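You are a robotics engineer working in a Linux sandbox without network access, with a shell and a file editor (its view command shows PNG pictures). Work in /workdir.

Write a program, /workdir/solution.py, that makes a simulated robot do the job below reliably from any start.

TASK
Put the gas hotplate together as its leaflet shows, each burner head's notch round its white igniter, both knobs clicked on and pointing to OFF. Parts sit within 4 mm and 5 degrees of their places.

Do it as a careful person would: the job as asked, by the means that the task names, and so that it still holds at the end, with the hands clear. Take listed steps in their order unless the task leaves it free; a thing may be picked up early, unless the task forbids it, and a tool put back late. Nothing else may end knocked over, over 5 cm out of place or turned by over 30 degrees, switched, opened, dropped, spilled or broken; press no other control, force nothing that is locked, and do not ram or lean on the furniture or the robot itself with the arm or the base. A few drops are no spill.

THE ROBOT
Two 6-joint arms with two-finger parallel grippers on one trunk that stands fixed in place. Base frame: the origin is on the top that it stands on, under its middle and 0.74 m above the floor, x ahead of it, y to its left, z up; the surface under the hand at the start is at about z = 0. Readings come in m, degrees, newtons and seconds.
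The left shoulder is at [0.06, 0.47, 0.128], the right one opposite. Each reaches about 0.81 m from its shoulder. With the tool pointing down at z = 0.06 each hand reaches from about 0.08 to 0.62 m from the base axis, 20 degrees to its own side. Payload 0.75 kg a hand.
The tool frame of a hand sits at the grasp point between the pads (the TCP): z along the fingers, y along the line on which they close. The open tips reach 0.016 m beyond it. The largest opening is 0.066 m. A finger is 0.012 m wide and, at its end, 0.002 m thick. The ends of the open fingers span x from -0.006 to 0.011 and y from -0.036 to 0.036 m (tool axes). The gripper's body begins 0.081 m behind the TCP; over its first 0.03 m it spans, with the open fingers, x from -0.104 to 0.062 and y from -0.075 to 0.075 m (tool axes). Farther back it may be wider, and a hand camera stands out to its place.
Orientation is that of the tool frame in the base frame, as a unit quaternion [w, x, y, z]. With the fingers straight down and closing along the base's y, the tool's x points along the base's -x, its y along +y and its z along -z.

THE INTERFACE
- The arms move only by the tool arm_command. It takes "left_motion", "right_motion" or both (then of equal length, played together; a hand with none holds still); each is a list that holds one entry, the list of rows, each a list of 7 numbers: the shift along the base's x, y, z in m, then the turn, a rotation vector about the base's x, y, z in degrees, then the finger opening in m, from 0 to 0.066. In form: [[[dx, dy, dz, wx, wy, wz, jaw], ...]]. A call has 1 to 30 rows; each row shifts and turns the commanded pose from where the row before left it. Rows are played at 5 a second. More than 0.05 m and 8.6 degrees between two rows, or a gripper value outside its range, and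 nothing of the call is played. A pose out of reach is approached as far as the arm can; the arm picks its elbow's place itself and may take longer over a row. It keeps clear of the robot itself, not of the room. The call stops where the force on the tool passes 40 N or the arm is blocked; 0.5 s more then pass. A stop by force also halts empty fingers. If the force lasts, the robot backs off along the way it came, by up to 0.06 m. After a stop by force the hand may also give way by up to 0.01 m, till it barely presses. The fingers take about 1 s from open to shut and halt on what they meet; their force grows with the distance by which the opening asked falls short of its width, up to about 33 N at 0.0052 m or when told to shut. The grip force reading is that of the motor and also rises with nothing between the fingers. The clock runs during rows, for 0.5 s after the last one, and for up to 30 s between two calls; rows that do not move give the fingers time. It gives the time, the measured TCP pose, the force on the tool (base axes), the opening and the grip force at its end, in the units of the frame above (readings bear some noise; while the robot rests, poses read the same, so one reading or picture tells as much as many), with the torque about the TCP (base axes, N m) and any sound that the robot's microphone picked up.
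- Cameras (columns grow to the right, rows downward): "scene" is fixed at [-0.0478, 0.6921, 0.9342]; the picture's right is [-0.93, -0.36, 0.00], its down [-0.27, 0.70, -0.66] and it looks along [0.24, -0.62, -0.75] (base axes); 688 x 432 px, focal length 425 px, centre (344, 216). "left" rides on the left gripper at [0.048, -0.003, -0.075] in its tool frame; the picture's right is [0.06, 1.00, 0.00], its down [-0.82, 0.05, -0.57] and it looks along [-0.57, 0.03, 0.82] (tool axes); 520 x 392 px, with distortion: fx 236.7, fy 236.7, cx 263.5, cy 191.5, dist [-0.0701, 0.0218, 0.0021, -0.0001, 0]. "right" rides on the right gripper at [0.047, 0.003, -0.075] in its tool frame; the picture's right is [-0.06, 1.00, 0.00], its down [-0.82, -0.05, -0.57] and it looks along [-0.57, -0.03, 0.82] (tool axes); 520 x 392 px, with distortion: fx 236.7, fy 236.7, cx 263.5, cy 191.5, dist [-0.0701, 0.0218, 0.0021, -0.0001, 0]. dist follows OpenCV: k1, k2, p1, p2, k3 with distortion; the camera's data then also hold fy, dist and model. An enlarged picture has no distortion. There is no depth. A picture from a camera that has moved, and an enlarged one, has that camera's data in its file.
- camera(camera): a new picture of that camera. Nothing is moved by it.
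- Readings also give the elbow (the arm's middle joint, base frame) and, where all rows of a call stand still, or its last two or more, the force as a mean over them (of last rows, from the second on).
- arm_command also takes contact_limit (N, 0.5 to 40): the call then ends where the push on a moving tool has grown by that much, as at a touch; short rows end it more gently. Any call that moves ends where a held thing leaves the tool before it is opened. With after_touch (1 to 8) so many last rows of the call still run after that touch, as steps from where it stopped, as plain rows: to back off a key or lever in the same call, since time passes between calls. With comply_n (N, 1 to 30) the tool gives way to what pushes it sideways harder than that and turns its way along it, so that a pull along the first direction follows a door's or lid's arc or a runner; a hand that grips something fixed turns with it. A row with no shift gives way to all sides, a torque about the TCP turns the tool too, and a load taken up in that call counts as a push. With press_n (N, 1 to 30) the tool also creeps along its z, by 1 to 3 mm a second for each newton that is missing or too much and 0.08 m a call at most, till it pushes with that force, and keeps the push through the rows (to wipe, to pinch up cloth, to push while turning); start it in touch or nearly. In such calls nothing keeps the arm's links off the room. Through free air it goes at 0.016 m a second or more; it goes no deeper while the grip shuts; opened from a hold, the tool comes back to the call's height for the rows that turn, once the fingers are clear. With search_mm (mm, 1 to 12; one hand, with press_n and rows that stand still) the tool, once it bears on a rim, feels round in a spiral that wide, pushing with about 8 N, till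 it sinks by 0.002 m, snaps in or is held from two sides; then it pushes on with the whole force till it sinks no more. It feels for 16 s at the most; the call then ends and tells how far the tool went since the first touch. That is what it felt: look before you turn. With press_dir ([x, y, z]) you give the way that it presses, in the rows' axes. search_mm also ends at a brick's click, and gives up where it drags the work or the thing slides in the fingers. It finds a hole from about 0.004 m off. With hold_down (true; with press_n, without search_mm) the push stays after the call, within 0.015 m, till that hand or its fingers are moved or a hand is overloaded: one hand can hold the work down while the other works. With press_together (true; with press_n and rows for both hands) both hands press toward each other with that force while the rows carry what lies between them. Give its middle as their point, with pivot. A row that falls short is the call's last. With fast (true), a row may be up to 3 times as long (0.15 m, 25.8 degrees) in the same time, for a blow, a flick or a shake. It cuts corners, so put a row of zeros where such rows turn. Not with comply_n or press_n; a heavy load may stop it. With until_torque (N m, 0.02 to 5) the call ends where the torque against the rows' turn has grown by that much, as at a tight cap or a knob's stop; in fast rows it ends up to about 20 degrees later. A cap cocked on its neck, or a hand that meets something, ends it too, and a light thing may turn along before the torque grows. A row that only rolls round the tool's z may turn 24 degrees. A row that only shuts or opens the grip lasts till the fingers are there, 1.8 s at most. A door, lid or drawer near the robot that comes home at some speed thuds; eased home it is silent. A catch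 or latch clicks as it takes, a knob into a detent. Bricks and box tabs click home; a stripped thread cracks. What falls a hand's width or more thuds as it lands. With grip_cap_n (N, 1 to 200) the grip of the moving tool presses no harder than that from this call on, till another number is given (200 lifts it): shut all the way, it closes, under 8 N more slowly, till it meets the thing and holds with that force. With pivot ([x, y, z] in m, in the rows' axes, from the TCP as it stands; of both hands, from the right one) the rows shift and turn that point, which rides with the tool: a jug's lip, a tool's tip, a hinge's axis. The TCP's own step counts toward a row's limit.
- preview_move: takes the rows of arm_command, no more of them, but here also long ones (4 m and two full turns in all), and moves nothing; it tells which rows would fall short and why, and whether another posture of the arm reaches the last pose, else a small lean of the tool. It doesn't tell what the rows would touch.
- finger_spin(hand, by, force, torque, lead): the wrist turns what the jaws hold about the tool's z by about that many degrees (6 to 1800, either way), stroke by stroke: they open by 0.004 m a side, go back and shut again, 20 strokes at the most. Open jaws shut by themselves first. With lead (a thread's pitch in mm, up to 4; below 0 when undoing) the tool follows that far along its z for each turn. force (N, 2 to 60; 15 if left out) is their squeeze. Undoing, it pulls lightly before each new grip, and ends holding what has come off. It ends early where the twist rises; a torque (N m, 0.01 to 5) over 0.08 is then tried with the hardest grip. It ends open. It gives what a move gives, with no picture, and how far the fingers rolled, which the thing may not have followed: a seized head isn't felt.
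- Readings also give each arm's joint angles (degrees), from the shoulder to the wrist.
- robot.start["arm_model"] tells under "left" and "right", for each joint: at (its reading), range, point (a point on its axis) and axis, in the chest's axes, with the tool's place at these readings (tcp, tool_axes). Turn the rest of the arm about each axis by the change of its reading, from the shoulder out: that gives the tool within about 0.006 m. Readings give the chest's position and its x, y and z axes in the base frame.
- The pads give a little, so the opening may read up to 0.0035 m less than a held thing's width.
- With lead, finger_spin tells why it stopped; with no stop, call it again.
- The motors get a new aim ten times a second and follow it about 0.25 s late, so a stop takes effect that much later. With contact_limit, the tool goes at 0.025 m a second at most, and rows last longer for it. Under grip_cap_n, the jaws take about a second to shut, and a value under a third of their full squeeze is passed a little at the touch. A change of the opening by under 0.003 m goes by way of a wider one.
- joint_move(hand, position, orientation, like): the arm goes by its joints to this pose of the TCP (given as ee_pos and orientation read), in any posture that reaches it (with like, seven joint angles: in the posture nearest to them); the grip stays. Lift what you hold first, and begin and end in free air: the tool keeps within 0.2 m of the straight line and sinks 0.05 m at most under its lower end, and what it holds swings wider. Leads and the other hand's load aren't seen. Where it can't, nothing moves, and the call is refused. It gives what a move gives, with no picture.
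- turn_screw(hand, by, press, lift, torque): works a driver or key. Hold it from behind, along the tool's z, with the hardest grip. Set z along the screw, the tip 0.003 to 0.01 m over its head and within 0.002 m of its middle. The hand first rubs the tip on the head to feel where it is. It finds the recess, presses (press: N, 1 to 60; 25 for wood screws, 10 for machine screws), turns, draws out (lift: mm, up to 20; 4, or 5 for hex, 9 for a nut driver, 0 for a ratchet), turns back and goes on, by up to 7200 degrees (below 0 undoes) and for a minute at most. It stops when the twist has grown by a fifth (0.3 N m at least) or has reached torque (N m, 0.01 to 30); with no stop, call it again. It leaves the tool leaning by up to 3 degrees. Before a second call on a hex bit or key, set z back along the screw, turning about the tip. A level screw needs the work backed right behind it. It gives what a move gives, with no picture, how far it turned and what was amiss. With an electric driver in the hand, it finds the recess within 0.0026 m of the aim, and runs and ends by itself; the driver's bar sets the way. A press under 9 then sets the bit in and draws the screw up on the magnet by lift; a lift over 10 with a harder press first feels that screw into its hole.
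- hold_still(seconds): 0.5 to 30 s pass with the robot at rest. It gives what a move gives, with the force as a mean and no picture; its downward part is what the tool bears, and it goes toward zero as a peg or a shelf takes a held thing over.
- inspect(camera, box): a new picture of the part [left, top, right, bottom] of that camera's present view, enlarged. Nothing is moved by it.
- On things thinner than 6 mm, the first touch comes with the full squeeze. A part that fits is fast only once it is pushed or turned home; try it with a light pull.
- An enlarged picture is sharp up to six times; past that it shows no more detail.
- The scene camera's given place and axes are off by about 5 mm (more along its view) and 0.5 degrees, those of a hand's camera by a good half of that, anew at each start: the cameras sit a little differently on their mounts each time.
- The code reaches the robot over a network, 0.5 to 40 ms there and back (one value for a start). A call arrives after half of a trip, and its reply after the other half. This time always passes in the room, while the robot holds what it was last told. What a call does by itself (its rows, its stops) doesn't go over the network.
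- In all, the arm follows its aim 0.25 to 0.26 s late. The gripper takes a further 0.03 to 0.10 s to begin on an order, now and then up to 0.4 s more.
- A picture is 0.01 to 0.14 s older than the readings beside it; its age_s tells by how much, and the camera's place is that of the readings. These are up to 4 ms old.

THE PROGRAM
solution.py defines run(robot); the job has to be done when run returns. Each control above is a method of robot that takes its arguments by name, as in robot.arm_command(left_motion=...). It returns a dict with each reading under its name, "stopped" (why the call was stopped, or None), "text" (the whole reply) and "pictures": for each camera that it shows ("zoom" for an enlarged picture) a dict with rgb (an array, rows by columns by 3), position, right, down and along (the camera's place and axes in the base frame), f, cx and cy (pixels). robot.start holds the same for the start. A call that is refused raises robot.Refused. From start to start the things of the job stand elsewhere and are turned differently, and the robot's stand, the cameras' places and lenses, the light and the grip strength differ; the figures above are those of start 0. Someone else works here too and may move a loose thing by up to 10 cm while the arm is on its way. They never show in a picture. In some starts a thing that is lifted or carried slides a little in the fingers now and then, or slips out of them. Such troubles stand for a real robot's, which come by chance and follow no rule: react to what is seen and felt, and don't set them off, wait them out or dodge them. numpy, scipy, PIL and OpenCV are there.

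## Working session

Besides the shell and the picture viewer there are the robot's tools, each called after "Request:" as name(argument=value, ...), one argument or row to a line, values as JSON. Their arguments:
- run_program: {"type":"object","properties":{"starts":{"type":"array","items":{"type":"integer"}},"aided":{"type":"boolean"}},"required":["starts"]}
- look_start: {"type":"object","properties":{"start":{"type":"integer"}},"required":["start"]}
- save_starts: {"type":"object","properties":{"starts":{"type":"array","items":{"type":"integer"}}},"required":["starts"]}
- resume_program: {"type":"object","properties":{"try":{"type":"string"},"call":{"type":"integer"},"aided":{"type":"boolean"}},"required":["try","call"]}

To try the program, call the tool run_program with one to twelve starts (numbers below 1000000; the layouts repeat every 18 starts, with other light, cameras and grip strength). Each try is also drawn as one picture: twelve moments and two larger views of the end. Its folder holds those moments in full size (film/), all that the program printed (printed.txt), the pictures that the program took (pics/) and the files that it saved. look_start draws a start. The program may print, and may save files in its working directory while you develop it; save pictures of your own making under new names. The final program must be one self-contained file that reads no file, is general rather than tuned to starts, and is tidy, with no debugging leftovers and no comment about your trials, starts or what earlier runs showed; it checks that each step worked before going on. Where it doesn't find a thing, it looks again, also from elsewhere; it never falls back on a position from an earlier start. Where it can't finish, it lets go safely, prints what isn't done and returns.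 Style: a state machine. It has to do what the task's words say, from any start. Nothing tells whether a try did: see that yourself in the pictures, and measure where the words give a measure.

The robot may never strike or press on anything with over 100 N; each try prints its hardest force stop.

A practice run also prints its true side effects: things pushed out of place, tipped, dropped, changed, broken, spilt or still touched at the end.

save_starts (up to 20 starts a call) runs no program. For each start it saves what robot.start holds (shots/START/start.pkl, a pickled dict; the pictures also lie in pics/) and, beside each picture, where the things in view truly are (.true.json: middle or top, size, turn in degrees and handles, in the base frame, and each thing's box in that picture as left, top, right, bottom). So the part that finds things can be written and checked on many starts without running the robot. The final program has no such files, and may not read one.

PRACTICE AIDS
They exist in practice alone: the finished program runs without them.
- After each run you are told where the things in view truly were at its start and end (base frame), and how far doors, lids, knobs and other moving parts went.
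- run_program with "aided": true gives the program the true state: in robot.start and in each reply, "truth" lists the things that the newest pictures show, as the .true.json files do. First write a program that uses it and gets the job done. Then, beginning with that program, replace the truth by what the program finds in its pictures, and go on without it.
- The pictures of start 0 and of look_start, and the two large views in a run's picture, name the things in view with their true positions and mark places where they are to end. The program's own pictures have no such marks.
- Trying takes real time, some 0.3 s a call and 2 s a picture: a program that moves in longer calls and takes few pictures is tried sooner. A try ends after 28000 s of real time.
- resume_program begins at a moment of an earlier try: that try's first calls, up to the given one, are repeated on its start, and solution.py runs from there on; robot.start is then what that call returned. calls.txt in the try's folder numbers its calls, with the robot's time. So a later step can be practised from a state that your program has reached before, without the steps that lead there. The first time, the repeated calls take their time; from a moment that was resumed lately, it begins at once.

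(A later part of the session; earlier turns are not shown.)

Request:
run_program(
  starts=[13,2],
  aided=true,
)

```text
start 13: the program ran to its end; ended at 198 s after 211 calls; force stops 0; side effects: none; picture: runs/005_start13/film.png
truly, at the start (base frame, m): drip pan middle [0.384, 0.325, 0.01], turned -64.0 degrees; burner head middle [0.242, 0.351, 0.01], turned -129.0 degrees; burner cap middle [0.422, 0.534, 0.008], turned -43.0 degrees; small grate middle [0.469, -0.352, 0.021], turned 6.0 degrees; drip pan middle [0.626, 0.289, 0.01], turned 147.0 degrees; burner head middle [0.332, 0.513, 0.01], turned -176.0 degrees; burner cap middle [0.592, -0.34, 0.008], turned -178.0 degrees; small grate middle [0.233, -0.366, 0.021], turned 80.0 degrees; red knob middle [0.399, -0.47, 0.014], turned 168.0 degrees; red knob middle [0.418, -0.548, 0.014], turned 119.0 degrees; gas hotplate middle [0.348, -0.015, 0.039], turned -90.0 degrees; hotplate leaflet middle [0.61, -0.04, 0.133], turned -96.0 degrees
truly, at the end (base frame, m): drip pan middle [0.384, 0.325, 0.01], turned -64.0 degrees; burner head middle [0.242, 0.351, 0.01], turned -129.0 degrees; burner cap middle [0.422, 0.534, 0.008], turned -43.0 degrees; small grate middle [0.469, -0.352, 0.021], turned 6.0 degrees; drip pan middle [0.626, 0.289, 0.01], turned 147.0 degrees; burner head middle [0.332, 0.513, 0.01], turned -176.0 degrees; burner cap middle [0.592, -0.34, 0.008], turned -178.0 degrees; small grate middle [0.233, -0.366, 0.021], turned 80.0 degrees; red knob middle [0.399, -0.47, 0.014], turned 168.0 degrees; red knob middle [0.418, -0.548, 0.014], turned 119.0 degrees; coffee filter ring middle [0.355, -0.845, 0.013], turned -90.0 degrees; linen tray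 middle [0.375, 0.87, 0.023], turned 0.0 degrees
'left_mean force', [-0.05, -0.43, -0.16]), ('right_mean force', [-0.93, -2.67, 8.59])]
189 right to [ 0.2989 -0.018   0.1036] err mm [ -19.4 -102.4  -13. ] deg [-5.9 -4.7 39.6] F [-2.9, 0.7, 8.0] gap 0.0496 j [60.5, 21.2, 0.0, 88.2, -5.5, 80.7, 12.7] [('left_mean force', [0.09, -0.14, -0.07]), ('right_mean force', [-2.65, 0.42, 8.03])]
192 right to [ 0.2989 -0.018   0.1036] err mm [ -16.8 -103.9  -14.4] deg [-6.2 -5.1 39.7] F [-0.8, 1.1, 2.2] gap 0.0351 j [60.4, 21.4, 0.0, 88.3, -6.1, 80.5, 12.7] [('left_mean force', [0.01, -0.64, -0.09]), ('right_mean force', [-0.33, 0.62, 2.76])]
195 right to [ 0.2989 -0.018   0.1036] err mm [ -16.8 -104.6  -17.3] deg [-6.7 -4.7 39.6] F [-1.4, -2.5, -0.4] gap 0.0198 j [60.3, 21.8, 0.0, 88.3, -6.1, 80.6, 12.8] [('left_mean force', [-0.17, -0.28, 0.06]), ('right_mean force', [-1.51, -2.48, 0.42])]
198 right to [ 0.2989 -0.018   0.1036] err mm [ -16.8 -104.6  -17.5] deg [-6.5 -4.6 39.7] F [-0.2, -1.1, 1.0] gap 0.008 j [60.2, 21.8, 0.0, 88.3, -5.9, 80.6, 12.7] [('left_mean force', [-0.3, -0.13, -0.02]), ('right_mean force', [-1.31, -1.83, 0.29])]
201 right to [ 0.2989 -0.018   0.1036] err mm [ -15.8 -104.7  -18.2] deg [-6.6 -4.9 39.7] F [0.8, 0.6, 1.3] gap 0.0 j [60.2, 21.8, 0.0, 88.3, -6.1, 80.4, 12.7] [('left_mean force', [-0.14, -0.3, -0.38]), ('right_mean force', [0.0, 0.71, 1.3])]
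204 right to [0.368 0.07  0.16 ] err mm [ -14.9 -107.2  -19.5] deg [-10.2  -9.3  37.4] F [-3.2, -6.2, -2.1] gap 0.0656 j [61.1, 34.9, 0.0, 56.1, -13.6, 89.0, -6.3] []
205 right to [0.368 0.07  0.12 ] err mm [ -14.2 -104.6  -14.8] deg [-10.   -9.6  37.6] F [1.1, 0.4, 2.0] gap 0.0656 j [61.1, 35.9, 0.0, 61.2, -13.7, 82.8, -5.0] []
208 right to [0.368 0.07  0.12 ] err mm [ -14.8 -105.   -18.8] deg [-10.3  -9.5  37.6] F [0.1, 1.3, 0.6] gap 0.0656 j [61.2, 36.0, 0.0, 61.7, -13.9, 82.3, -4.8] [('left_mean force', [0.21, -0.22, -0.17]), ('right_mean force', [0.87, 1.07, 1.57])]
209 right to [0.368 0.07  0.12 ] err mm [ -14.8 -105.   -19.4] deg [-10.3  -9.5  37.6] F [0.6, 1.6, -0.1] gap 0.0656 j [61.2, 36.1, 0.0, 61.7, -13.9, 82.3, -4.8] [('left_mean force', [-0.06, -0.15, -0.14]), ('right_mean force', [0.71, 0.82, 1.23])]
210 right to [0.368 0.07  0.22 ] err mm [ -14.4 -105.   -19.4] deg [-10.1  -9.7  37.4] F [-3.7, -7.6, -2.8] gap 0.0656 j [61.2, 37.0, 0.0, 41.0, -14.1, 101.4, -9.4] []
211 right to [ 0.3  -0.47  0.25] err mm [-15.7 -99.1 -18.9] deg [-13.2  -2.9  38.2] F [-1.0, 0.8, -1.1] gap 0.0656 j [-16.7, -28.5, 0.0, 117.4, -8.9, 81.2, -54.5] []

start 2: the program ran to its end; ended at 198 s after 211 calls; force stops 0; side effects: none; picture: runs/005_start2/film.png
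truly, at the start (base frame, m): drip pan middle [0.342, 0.437, 0.01], turned -6.0 degrees; burner head middle [0.43, 0.286, 0.01], turned -104.0 degrees; burner cap middle [0.33, 0.242, 0.008], turned 166.0 degrees; small grate middle [0.613, -0.37, 0.021], turned -62.0 degrees; drip pan middle [0.135, 0.175, 0.01], turned -97.0 degrees; burner head middle [0.188, 0.493, 0.01], turned -5.0 degrees; burner cap middle [0.209, -0.383, 0.008], turned 162.0 degrees; small grate middle [0.335, -0.314, 0.021], turned -88.0 degrees; red knob middle [0.429, -0.536, 0.014], turned -87.0 degrees; red knob middle [0.194, -0.24, 0.014], turned 130.0 degrees; gas hotplate middle [0.349, -0.015, 0.039], turned -90.0 degrees; hotplate leaflet middle [0.586, 0.006, 0.133], turned -90.0 degrees
truly, at the end (base frame, m): drip pan middle [0.342, 0.437, 0.01], turned -6.0 degrees; burner head middle [0.43, 0.286, 0.01], turned -104.0 degrees; burner cap middle [0.33, 0.242, 0.008], turned 166.0 degrees; small grate middle [0.613, -0.37, 0.021], turned -62.0 degrees; drip pan middle [0.135, 0.175, 0.01], turned -97.0 degrees; burner head middle [0.188, 0.493, 0.01], turned -5.0 degrees; burner cap middle [0.209, -0.383, 0.008], turned 162.0 degrees; small grate middle [0.335, -0.314, 0.021], turned -88.0 degrees; red knob middle [0.429, -0.536, 0.014], turned -87.0 degrees; red knob middle [0.194, -0.24, 0.014], turned 130.0 degrees; coffee filter ring middle [0.355, -0.845, 0.013], turned -90.0 degrees
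.0, 11.0] [('left_mean force', [-0.26, -0.28, -0.22]), ('right_mean force', [-1.76, -6.13, 21.86])]
189 right to [ 0.299  -0.0186  0.1036] err mm [ -18.6 -102.3   -7.4] deg [-4.9 -4.9 40.6] F [-6.0, -3.2, 17.9] gap 0.0499 j [60.2, 20.4, 0.0, 88.3, -5.0, 80.7, 11.3] [('left_mean force', [-0.22, -0.2, 0.18]), ('right_mean force', [-5.2, -3.41, 17.81])]
192 right to [ 0.299  -0.0186  0.1036] err mm [ -15.9 -104.3  -17.7] deg [-5.8 -4.  39.9] F [-0.1, -0.5, 1.6] gap 0.0348 j [59.8, 21.8, 0.0, 88.3, -5.2, 80.5, 11.6] [('left_mean force', [-0.05, -0.13, 0.0]), ('right_mean force', [-2.08, -0.9, 5.11])]
195 right to [ 0.299  -0.0186  0.1036] err mm [ -14.5 -104.8  -19.1] deg [-6.1 -4.6 40. ] F [2.1, 1.9, 1.8] gap 0.02 j [59.8, 21.8, 0.0, 88.6, -5.7, 80.0, 11.8] [('left_mean force', [-0.37, -0.32, -0.12]), ('right_mean force', [1.07, 1.6, 1.74])]
198 right to [ 0.299  -0.0186  0.1036] err mm [ -14.6 -104.9  -19.3] deg [-6.1 -4.5 40. ] F [-0.7, -0.9, 1.0] gap 0.0079 j [59.8, 21.8, 0.0, 88.6, -5.7, 80.0, 11.8] [('left_mean force', [-0.07, -0.38, -0.21]), ('right_mean force', [-0.4, -0.37, 0.63])]
201 right to [ 0.299  -0.0186  0.1036] err mm [ -14.7 -105.   -19.5] deg [-6.1 -4.5 40. ] F [-1.4, -1.6, 0.7] gap 0.0 j [59.8, 21.8, 0.0, 88.6, -5.7, 80.0, 11.8] [('left_mean force', [-0.02, -0.26, 0.12]), ('right_mean force', [-0.53, -0.78, 0.57])]
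204 right to [0.369 0.07  0.16 ] err mm [ -15.8 -105.8  -23.2] deg [-9.9 -9.1 37.8] F [-3.6, -8.1, -1.9] gap 0.066 j [60.9, 35.3, 0.0, 56.1, -13.2, 88.6, -6.7] []
205 right to [0.369 0.07  0.12 ] err mm [ -14.1 -103.8  -16.9] deg [-9.6 -9.5 38.2] F [1.8, 1.4, 2.5] gap 0.066 j [60.9, 36.1, 0.0, 61.2, -13.3, 82.3, -5.7] []
208 right to [0.369 0.07  0.12 ] err mm [ -15.1 -104.2  -20.1] deg [-9.8 -9.3 38.3] F [-0.1, -1.7, 1.8] gap 0.066 j [61.0, 36.2, 0.0, 61.5, -13.4, 82.1, -5.7] [('left_mean force', [-0.55, 0.07, 0.32]), ('right_mean force', [0.25, -0.65, 0.92])]
209 right to [0.369 0.07  0.12 ] err mm [ -15.2 -104.3  -20.5] deg [-9.9 -9.2 38.3] F [-0.5, -0.7, 2.2] gap 0.066 j [61.0, 36.3, 0.0, 61.6, -13.4, 82.1, -5.7] [('left_mean force', [-0.08, -0.13, -0.17]), ('right_mean force', [-0.16, -0.67, 1.02])]
210 right to [0.369 0.07  0.22 ] err mm [ -14.9 -102.8  -24.3] deg [-9.9 -9.2 38.1] F [-5.7, -8.6, -4.0] gap 0.066 j [61.0, 37.6, 0.0, 40.7, -13.5, 101.1, -10.0] []
211 right to [ 0.3  -0.47  0.25] err mm [-16.5 -99.6 -20.6] deg [-12.3  -2.7  38.6] F [-2.3, 2.0, -2.4] gap 0.066 j [-17.3, -28.2, 0.0, 117.4, -8.2, 81.4, -55.6] []
```

```bash
cd /workdir; python3 - <<'E'
import pickle,numpy as np
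from scipy.spatial.transform import Rotation as Rot
np.set_printoptions(suppress=True,precision=1,linewidth=200)
L=pickle.load(open('runs/005_start13/log.pkl','rb'))
base=set(L[0].keys())
prev={}
for e in L:
    if e['call'] in('arm_command','hold_still'):
        if e['call']=='arm_command': h='left' if 'left_motion' in e['args'] else 'right'
        p,R=e['pose'][h]; c,C=e['cmd'][h]
        ex={k:v for k,v in e.items() if k not in base and 'mean' not in k and 'allow' not in k}
        if e['n']<140 or ex: print(e['n'],h[0],c*1000,(p-c)*1000,Rot.from_matrix(R@C.T).as_rotvec(degrees=True),(p*1000 if e['n']>70 else ''),np.array(e[h+'_joint angles'])[[0,1,3,4,5,6]] if e['n']>70 and e['n']%3==0 else '',ex or '')
E
```

```text
1 l [300. 470. 250.] [ 1.6  0.9 -1.6] [-0.5  0.9  0. ]   
2 r [ 300. -470.  250.] [4.3 0.3 1.1] [0.  0.7 0.1]   
8 l [342.2 147.8 250. ] [-2.6  4.3 -1.6] [-0.3 -0.1  0. ]   
9 l [342.2 147.8 258.3] [-0.2  1.9  0.4] [-0.6  0.8  0.6]   
11 l [327.4  67.2 221.6] [ 9.6 49.5 20.7] [ -4.1  -2.1 -21. ]   {'left hand out of reach, approached as far as the arm can': 'row 3 (row 3: joint 5 at its end (1 is at the shoulder); short by 0.016 m and 7.0 degrees)'}
13 l [327.3  46.2 240.8] [ 8.6 49.6 16.5] [ -2.2  -2.4 -20.8]   
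15 l [326.9 -53.3 176.4] [  8.4 125.8  66.5] [ -3.4  -3.9 -29. ]   {'left hand out of reach, approached as far as the arm can': 'row 1 (row 1: joint 5 at its end (1 is at the shoulder); short by 0.01 m and 1.0 degrees)'}
17 l [249.6   4.8 225.4] [ 10.8 120.   56.3] [  7.   -7.9 -27.6]   
19 l [331.6  61.2 148.7] [  8.2 123.6  58.6] [  1.4  -9.3 -27.3]   
21 l [268.3 -78.1 226. ] [ 11.7 130.   62.3] [  4.2  -6.5 -30.4]   {'left hand out of reach, approached as far as the arm can': 'row 7 (row 7: joint 5 at its end (1 is at the shoulder); short by 0.007 m and 2.0 degrees)'}
23 l [347.3 -87.3 210.4] [-67.3 137.7  77. ] [ -4.  -19.7 -17.8]   {'left hand out of reach, approached as far as the arm can': 'row 1 (row 1: joint 5 at its end (1 is at the shoulder); short by 0.025 m and 6.0 degrees)'}
25 l [293.5  60.8 163.5] [-67.9 138.2  73.5] [  5.9 -20.5 -16.3]   
27 l [297.4 -32.6 153.3] [-68.1 141.8  76.7] [ 12.9 -18.1 -16.2]   
29 l [348.6  98.3 246.3] [-64.1 135.6  68.3] [-16.4  -9.4 -17.3]   
31 l [266.7  -1.4 243.4] [-67.  140.2  78.9] [ 14.7 -15.6 -17.2]   
33 l [ 242.3 -102.1  208.5] [-65.3 141.3  77. ] [  8.2 -20.7 -15.6]   
35 l [227.1 -61.6 208.9] [-65.8 133.7  66.3] [ 10.  -20.3 -15.9]   
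37 l [287.3 -65.7 190. ] [-67.5 139.8  77.2] [ 17.  -14.  -17.3]   
39 l [245.2 -63.1 215.9] [-66.7 139.7  76.7] [ 19.3 -11.6 -15.7]   
41 l [300.9 -84.6 159.1] [-68.2 136.   67.7] [ 15.2 -17.  -16. ]   
43 l [325.8 100.8 194.2] [-64.2 136.1  74.8] [-17.   -9.8 -17.3]   
45 l [346.1 -49.1 154.2] [-68.5 142.2  76.5] [ -9.2 -17.5 -17.7]   
47 l [280.1 -82.5 180.2] [-68.1 140.5  76.2] [  6.1 -20.8 -16.5]   
49 l [284.4 -83.6 201.3] [-68.4 138.8  78. ] [ 17.4 -13.9 -16.5]   
51 l [325.2  65.4 266.4] [-63.9 133.7  73. ] [-16.3 -10.6 -17.5]   
53 l [297.5 -12.7 104.2] [-67.5 140.9  81.5] [  2.3 -20.9 -17.3]   
54 l [297.5 -12.7 104.2] [-67.5 141.   81.1] [  2.3 -20.9 -17.3]   
57 l [297.5 -12.7 104.2] [-67.4 140.8  80.7] [  2.3 -20.9 -17.3]   
60 l [297.5 -12.7 104.2] [-67.4 140.8  80.3] [  2.5 -20.9 -17.2]   
63 l [297.5 -12.7 104.2] [-67.3 140.9  79.9] [  2.4 -20.9 -17.3]   
66 l [297.5 -12.7 104.2] [-67.4 140.9  79.6] [  2.4 -20.9 -17.3]   
69 l [297.5 -12.7 104.2] [-67.4 140.9  79.4] [  2.4 -20.9 -17.3]   
72 l [ 368. -100.  160.] [-70.4 141.1  73.3] [ -2.  -21.  -15.8] [297.6  41.1 233.3] [ 67.8  17.3  68.3 -17.1  82.1  22.3] 
73 l [ 368. -100.  120.] [-68.1 138.4  78.5] [ -2.4 -21.4 -16.1] [299.9  38.4 198.5]  
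74 l [ 368. -100.  120.] [-67.9 138.8  76.2] [ -2.2 -21.3 -16.1] [300.1  38.8 196.2]  
75 l [ 368. -100.  120.] [-67.5 139.2  75.1] [ -2.1 -21.3 -16.1] [300.5  39.2 195.1] [ 67.6  17.6  75.2 -17.6  74.9  24.1] 
76 l [ 368. -100.  120.] [-67.5 139.3  75. ] [ -2.1 -21.2 -16.1] [300.5  39.3 195. ]  
77 l [ 368. -100.  120.] [-67.4 139.3  74.7] [ -2.1 -21.2 -16.1] [300.6  39.3 194.7]  
78 l [ 369. -100.  120.] [-67.8 139.7  74.6] [ -2.1 -21.2 -16.1] [301.2  39.7 194.6] [ 67.6  17.6  75.3 -17.7  74.9  24.1] 
79 l [ 370. -100.  120.] [-68.6 139.8  74.5] [ -2.1 -21.2 -16. ] [301.4  39.8 194.5]  
80 l [ 371. -100.  120.] [-69.5 139.7  74.5] [ -2.1 -21.2 -16. ] [301.5  39.7 194.5]  
81 l [ 372. -100.  120.] [-69.5 140.   74.6] [ -2.1 -21.2 -15.8] [302.5  40.  194.6] [ 67.4  17.7  75.2 -17.7  74.9  24.1] 
82 l [ 373. -100.  120.] [-69.5 140.5  74.8] [ -2.  -21.2 -15.8] [303.5  40.5 194.8]  
83 l [ 372. -100.  120.] [-68.4 140.4  74.9] [ -2.  -21.2 -15.8] [303.6  40.4 194.9]  
84 l [ 371. -100.  120.] [-67.4 140.3  74.9] [ -2.  -21.2 -15.8] [303.6  40.3 194.9] [ 67.2  17.7  75.2 -17.7  74.9  24. ] 
85 l [ 370. -100.  120.] [-67.4 140.   74.8] [ -2.1 -21.2 -16. ] [302.6  40.  194.8]  
86 l [ 369. -100.  120.] [-66.7 139.8  74.8] [ -2.1 -21.3 -15.9] [302.3  39.8 194.8]  
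87 l [ 368. -100.  120.] [-66.4 139.2  74.8] [ -2.1 -21.3 -15.9] [301.6  39.2 194.8] [ 67.5  17.7  75.1 -17.7  74.9  24.1] 
88 l [ 367. -100.  120.] [-66.7 138.8  74.5] [ -2.1 -21.3 -15.9] [300.3  38.8 194.5]  
89 l [ 366. -100.  120.] [-66.5 138.4  74.3] [ -2.1 -21.3 -15.9] [299.5  38.4 194.3]  
90 l [ 365. -100.  120.] [-65.6 138.5  74.1] [ -2.1 -21.3 -15.9] [299.4  38.5 194.1] [ 67.8  17.7  75.2 -17.7  74.9  24.5] 
91 l [ 364. -100.  120.] [-66.5 137.5  73.9] [ -2.1 -21.3 -15.9] [297.5  37.5 193.9]  
92 l [ 363. -100.  120.] [-66.8 137.3  73.1] [ -2.1 -21.2 -16.1] [296.2  37.3 193.1]  
93 l [ 364. -100.  120.] [-67.9 137.4  73. ] [ -2.1 -21.2 -16.1] [296.1  37.4 193. ] [ 68.2  17.7  75.4 -17.8  74.9  24.8] 
94 l [ 365. -100.  120.] [-68.8 137.5  72.9] [ -2.1 -21.2 -16. ] [296.2  37.5 192.9]  
95 l [ 366. -100.  120.] [-69.  137.9  72.9] [ -2.  -21.2 -16. ] [297.   37.9 192.9]  
96 l [ 367. -100.  120.] [-68.8 138.5  73. ] [ -2.  -21.3 -16. ] [298.2  38.5 193. ] [ 68.   17.7  75.4 -17.8  75.   24.7] 
97 l [ 368. -100.  120.] [-68.7 139.   73. ] [ -2.  -21.2 -15.8] [299.3  39.  193. ]  
98 l [368. -99. 120.] [-68.6 138.   73. ] [ -2.  -21.2 -15.8] [299.4  39.  193. ]  
99 l [368. -98. 120.] [-67.9 137.4  72.8] [ -2.  -21.2 -15.8] [300.1  39.4 192.8] [ 67.7  17.7  75.4 -17.8  75.   24.5] 
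100 l [368. -97. 120.] [-67.4 136.8  72.6] [ -1.7 -21.2 -15.8] [300.6  39.8 192.6]  
101 l [368. -96. 120.] [-67.9 136.9  70.5] [ -1.6 -21.1 -15.8] [300.1  40.9 190.5]  
102 l [368. -95. 120.] [-67.8 136.7  68.7] [ -1.4 -20.9 -15.9] [300.2  41.7 188.7] [ 67.6  17.7  76.2 -17.8  74.7  24.5] 
103 l [368. -96. 120.] [-67.8 137.8  68.6] [ -1.4 -20.9 -15.9] [300.2  41.8 188.6]  
104 l [368. -97. 120.] [-67.8 138.8  68.6] [ -1.4 -20.9 -15.9] [300.2  41.8 188.6]  
105 l [368. -98. 120.] [-67.8 139.8  68.7] [ -1.4 -20.9 -15.9] [300.2  41.8 188.7] [ 67.6  17.7  76.2 -17.8  74.7  24.5] 
106 l [368. -99. 120.] [-67.8 140.6  69. ] [ -1.4 -20.9 -15.9] [300.2  41.6 189. ]  
107 l [ 368. -100.  120.] [-67.4 140.2  71.5] [ -1.7 -21.2 -15.8] [300.6  40.2 191.5]  
108 l [ 368. -101.  120.] [-67.3 140.1  74.2] [ -2.  -21.4 -15.8] [300.7  39.1 194.2] [ 67.7  17.7  75.3 -17.8  74.9  24.5] 
109 l [ 368. -102.  120.] [-67.5 140.7  74.5] [ -2.  -21.4 -15.8] [300.5  38.7 194.5]  
110 l [ 368. -103.  120.] [-68.  141.3  74.7] [ -2.  -21.4 -15.8] [300.   38.3 194.7]  
111 l [ 368. -104.  120.] [-67.8 141.1  75. ] [ -2.  -21.4 -15.8] [300.2  37.1 195. ] [ 67.8  18.   74.7 -17.8  75.2  24.5] 
112 l [ 368. -105.  120.] [-67.4 140.6  75.1] [ -2.1 -21.3 -15.8] [300.6  35.6 195.1]  
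113 l [ 368. -104.  120.] [-67.3 139.3  75.2] [ -2.1 -21.3 -15.8] [300.7  35.3 195.2]  
114 l [ 368. -103.  120.] [-67.3 138.3  75.2] [ -2.1 -21.3 -15.8] [300.7  35.3 195.2] [ 67.8  18.3  74.1 -17.8  75.3  24.5] 
115 l [ 368. -102.  120.] [-67.2 137.3  75.1] [ -2.1 -21.3 -15.8] [300.8  35.3 195.1]  
116 l [ 368. -101.  120.] [-67.6 137.6  73.3] [ -1.9 -21.3 -15.8] [300.4  36.6 193.3]  
117 l [ 368. -100.  120.] [-67.6 137.8  71. ] [ -1.6 -21.1 -15.8] [300.4  37.8 191. ] [ 67.8  18.3  74.8 -17.8  75.3  24.5] 
118 l [ 368. -100.  121.] [-67.6 137.9  69.8] [ -1.4 -21.  -15.9] [300.4  37.9 190.8]  
119 l [ 368. -100.  122.] [-67.6 138.   68.7] [ -1.4 -21.  -15.9] [300.4  38.  190.7]  
120 l [ 368. -100.  123.] [-67.6 138.   67.7] [ -1.6 -21.  -15.9] [300.4  38.  190.7] [ 67.8  18.3  74.9 -17.8  75.3  24.4] 
121 l [ 368. -100.  124.] [-67.7 138.3  66.8] [ -1.3 -21.1 -15.9] [300.3  38.3 190.8]  
122 l [ 368. -100.  125.] [-67.7 138.7  66.2] [ -1.3 -21.  -16.1] [300.3  38.7 191.2]  
123 l [ 368. -100.  124.] [-67.6 138.8  67.6] [ -1.3 -21.  -16.1] [300.4  38.8 191.6] [ 67.7  18.3  74.7 -17.8  75.6  24.2] 
124 l [ 368. -100.  123.] [-67.5 138.8  68.8] [ -1.3 -21.  -16.1] [300.5  38.8 191.8]  
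125 l [ 368. -100.  122.] [-67.5 138.7  69.8] [ -1.3 -21.  -16.1] [300.5  38.7 191.8]  
126 l [ 368. -100.  121.] [-67.2 138.1  70.7] [ -1.6 -21.  -16.1] [300.8  38.1 191.7] [ 67.7  18.3  74.7 -17.8  75.4  24.2] 
127 l [ 368. -100.  120.] [-67.4 138.   70.8] [ -1.6 -21.  -16.2] [300.6  38.  190.8]  
128 l [ 368. -100.  119.] [-67.5 138.1  71.5] [ -1.6 -21.  -16.1] [300.5  38.1 190.5]  
129 l [ 368. -100.  118.] [-67.3 137.8  72. ] [ -1.8 -21.1 -16.2] [300.7  37.8 190. ] [ 67.7  18.3  75.1 -17.8  74.8  24.3] 
130 l [ 368. -100.  117.] [-67.2 137.4  72.5] [ -1.8 -21.1 -16.2] [300.8  37.4 189.5]  
131 l [ 368. -100.  116.] [-67.3 137.8  71.7] [ -1.7 -21.  -16.2] [300.7  37.8 187.7]  
132 l [ 368. -100.  115.] [-67.1 137.9  71.2] [ -1.7 -21.  -16.2] [300.9  37.9 186.2] [ 67.7  18.3  75.8 -17.8  74.2  24.4] 
133 l [ 368. -100.  116.] [-67.1 138.   70. ] [ -1.7 -21.  -16.2] [300.9  38.  186. ]  
134 l [ 368. -100.  117.] [-67.1 138.   69.1] [ -1.7 -21.  -16.2] [300.9  38.  186.1]  
135 l [ 368. -100.  118.] [-67.3 138.7  68.2] [ -1.4 -20.9 -16.1] [300.7  38.7 186.2] [ 67.7  18.3  75.8 -17.8  74.4  24.4] 
136 l [ 368. -100.  119.] [-67.5 139.   67.3] [ -1.4 -20.9 -16.1] [300.5  39.  186.3]  
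137 l [ 368. -100.  120.] [-67.5 139.1  66.5] [ -1.4 -20.8 -16.1] [300.5  39.1 186.5]  
138 l [ 368. -100.  220.] [-67.6 138.4  74.4] [ -2.3 -21.4 -15.7] [300.4  38.4 294.4] [ 67.8  20.8  51.2 -17.3  94.8  18.4] 
139 l [300. 470. 250.] [-66.3 135.7  77.8] [  8.3 -19.9 -16.2] [233.7 605.7 327.8]  
145 r [335.1  -8.8 188.4] [-24.5 -15.4  10. ] [  0.1  -0.6 -14.3] [310.6 -24.2 198.4]  {'right hand out of reach, approached as far as the arm can': 'row 5 (row 5: joint 5 at its end (1 is at the shoulder); short by 0.015 m and 7.0 degrees)'}
157 r [333.  -21.6 252.8] [ -5.  -77.5 -19.1] [-1.8 -2.  37.9] [328.  -99.1 233.7]  {'right hand out of reach, approached as far as the arm can': 'row 3 (row 3: joint 5 at its end (1 is at the shoulder); short by 0.012 m and 7.0 degrees)'}
169 r [334.3  -3.4 262.5] [-11.7 -98.3 -21.3] [-0.4 -3.4 44. ] [ 322.6 -101.7  241.2]  {'right hand out of reach, approached as far as the arm can': 'row 6 (row 6: joint 5 at its end (1 is at the shoulder); short by 0.022 m and 6.0 degrees)'}
171 r [257.7  97.4 233.5] [   0.3 -117.   -17.4] [-10.1   0.4  41.6] [258.  -19.6 216.1] [ 67.6  46.7  19.7  -3.9 125.8  32.6] {'right hand out of reach, approached as far as the arm can': 'row 4 (row 4: joint 5 at its end (1 is at the shoulder); short by 0.022 m and 3.0 degrees)'}
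173 r [335.9   9.9 245.5] [-12.5 -99.3 -36. ] [-0.3 -1.9 39.9] [323.4 -89.4 209.5]  {'right hand out of reach, approached as far as the arm can': 'row 3 (row 3: joint 5 at its end (1 is at the shoulder); short by 0.02 m and 4.0 degrees)'}
```

```bash
cd /workdir; cat > dev/data.py <<'E'
import pickle,glob,cv2,numpy as np,json
np.set_printoptions(suppress=True,precision=2,linewidth=200)
def load(run):
    L=pickle.load(open(f'/workdir/runs/{run}/log.pkl','rb'))
    files=[f for f in sorted(glob.glob(f'/workdir/runs/{run}/pics/*.png'),key=lambda f:int(f.split('/')[-1].split('_')[0])) if '/000_' not in f]
    P=[e for e in L if e['pics']]
    assert len(P)==len(files),(len(P),len(files))
    for e,f in zip(P,files):
        e['file']=f; e['pic']=list(e['pics'].values())[0]
    return L,P
def pic(e):
    p=dict(e['pic']); p['rgb']=cv2.imread(e['file'])[:,:,::-1].copy(); return p
def ortho(p,x0,x1,y0,y1,z,res):
    xs=np.arange(x1,x0,-res); ys=np.arange(y1,y0,-res)
    X,Y=np.meshgrid(xs,ys,indexing='ij')
    D=np.stack([X,Y,X*0+z],-1)-p['position']
    w=D@p['along']
    return cv2.remap(p['rgb'],(p['cx']+p['f']*(D@p['right'])/w).astype('f4'),(p['cy']+p['f']*(D@p['down'])/w).astype('f4'),cv2.INTER_LINEAR)
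E
cat > dev/t1.py <<'E'
from data import *
ims=[]
for run in['005_start13','005_start2']:
    L,P=load(run); p=pic(P[0])
    o=ortho(p,0.2,0.5,-0.215,0.185,0.05,0.0005); ims.append(o[:,:,::-1])
    g=cv2.cvtColor(o,cv2.COLOR_RGB2GRAY)
    n,lab,st,c=cv2.connectedComponentsWithStats((g<110).astype('u1'))
    print(run,p['position'])
    for i in range(1,n):
        if 150<st[i,4]<40000: print(round(500-c[i,1]*.5,1),round(185-c[i,0]*.5,1),st[i,2:]*[.5,.5,.25])
cv2.imwrite('../pics/m1.png',np.hstack(ims))
E
cd dev; python3 t1.py
```

```text
005_start13 [-0.12 -0.41  1.02]
453.1 132.8 [ 9.   9.5 66.5]
451.8 4.7 [ 9.5  9.5 68. ]
451.2 -46.2 [ 9.5   9.5  67.25]
449.8 -174.6 [ 9.5   9.5  69.25]
387.9 69.3 [  95.5   95.5 6653.5]
386.0 -109.8 [  96.     96.   6771.25]
393.7 74.7 [ 12.    12.   110.75]
391.6 -106.4 [ 12.5   13.   123.25]
324.7 134.2 [ 9.  9. 65.]
323.2 6.1 [ 9.5  9.5 67.5]
322.7 -44.7 [ 9.5   9.   66.25]
321.2 -173.0 [ 9.5  9.  68. ]
279.6 72.6 [13.   9.5 50.5]
278.7 104.4 [ 8.  10.  38.5]
277.0 -107.8 [12.   13.5  55.75]
276.8 -74.7 [ 8.5 10.  42.5]
005_start2 [-0.28  0.59  0.87]
495.1 -135.3 [ 94.5  10.  486. ]
498.0 -105.4 [12.    5.5  46.25]
497.7 -148.9 [12.   6.  51.5]
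443.3 180.8 [ 11.5  25.  168.5]
446.2 135.9 [ 8.5   9.   60.75]
445.8 7.8 [ 9.  9. 61.]
445.6 -43.0 [ 8.5  9.  60. ]
445.2 -171.1 [ 9.   9.  62.5]
381.4 72.3 [  94.5   95.  6733.5]
380.8 -106.9 [  94.5    95.   6797.75]
317.7 136.1 [ 8.5   9.   57.25]
317.3 8.0 [ 8.5  9.  59. ]
317.3 -43.0 [ 8.5   9.   58.75]
316.9 -170.9 [ 8.5   9.   57.75]
272.6 70.5 [ 19.    19.   228.25]
272.5 -109.1 [ 22.    20.   258.75]
```

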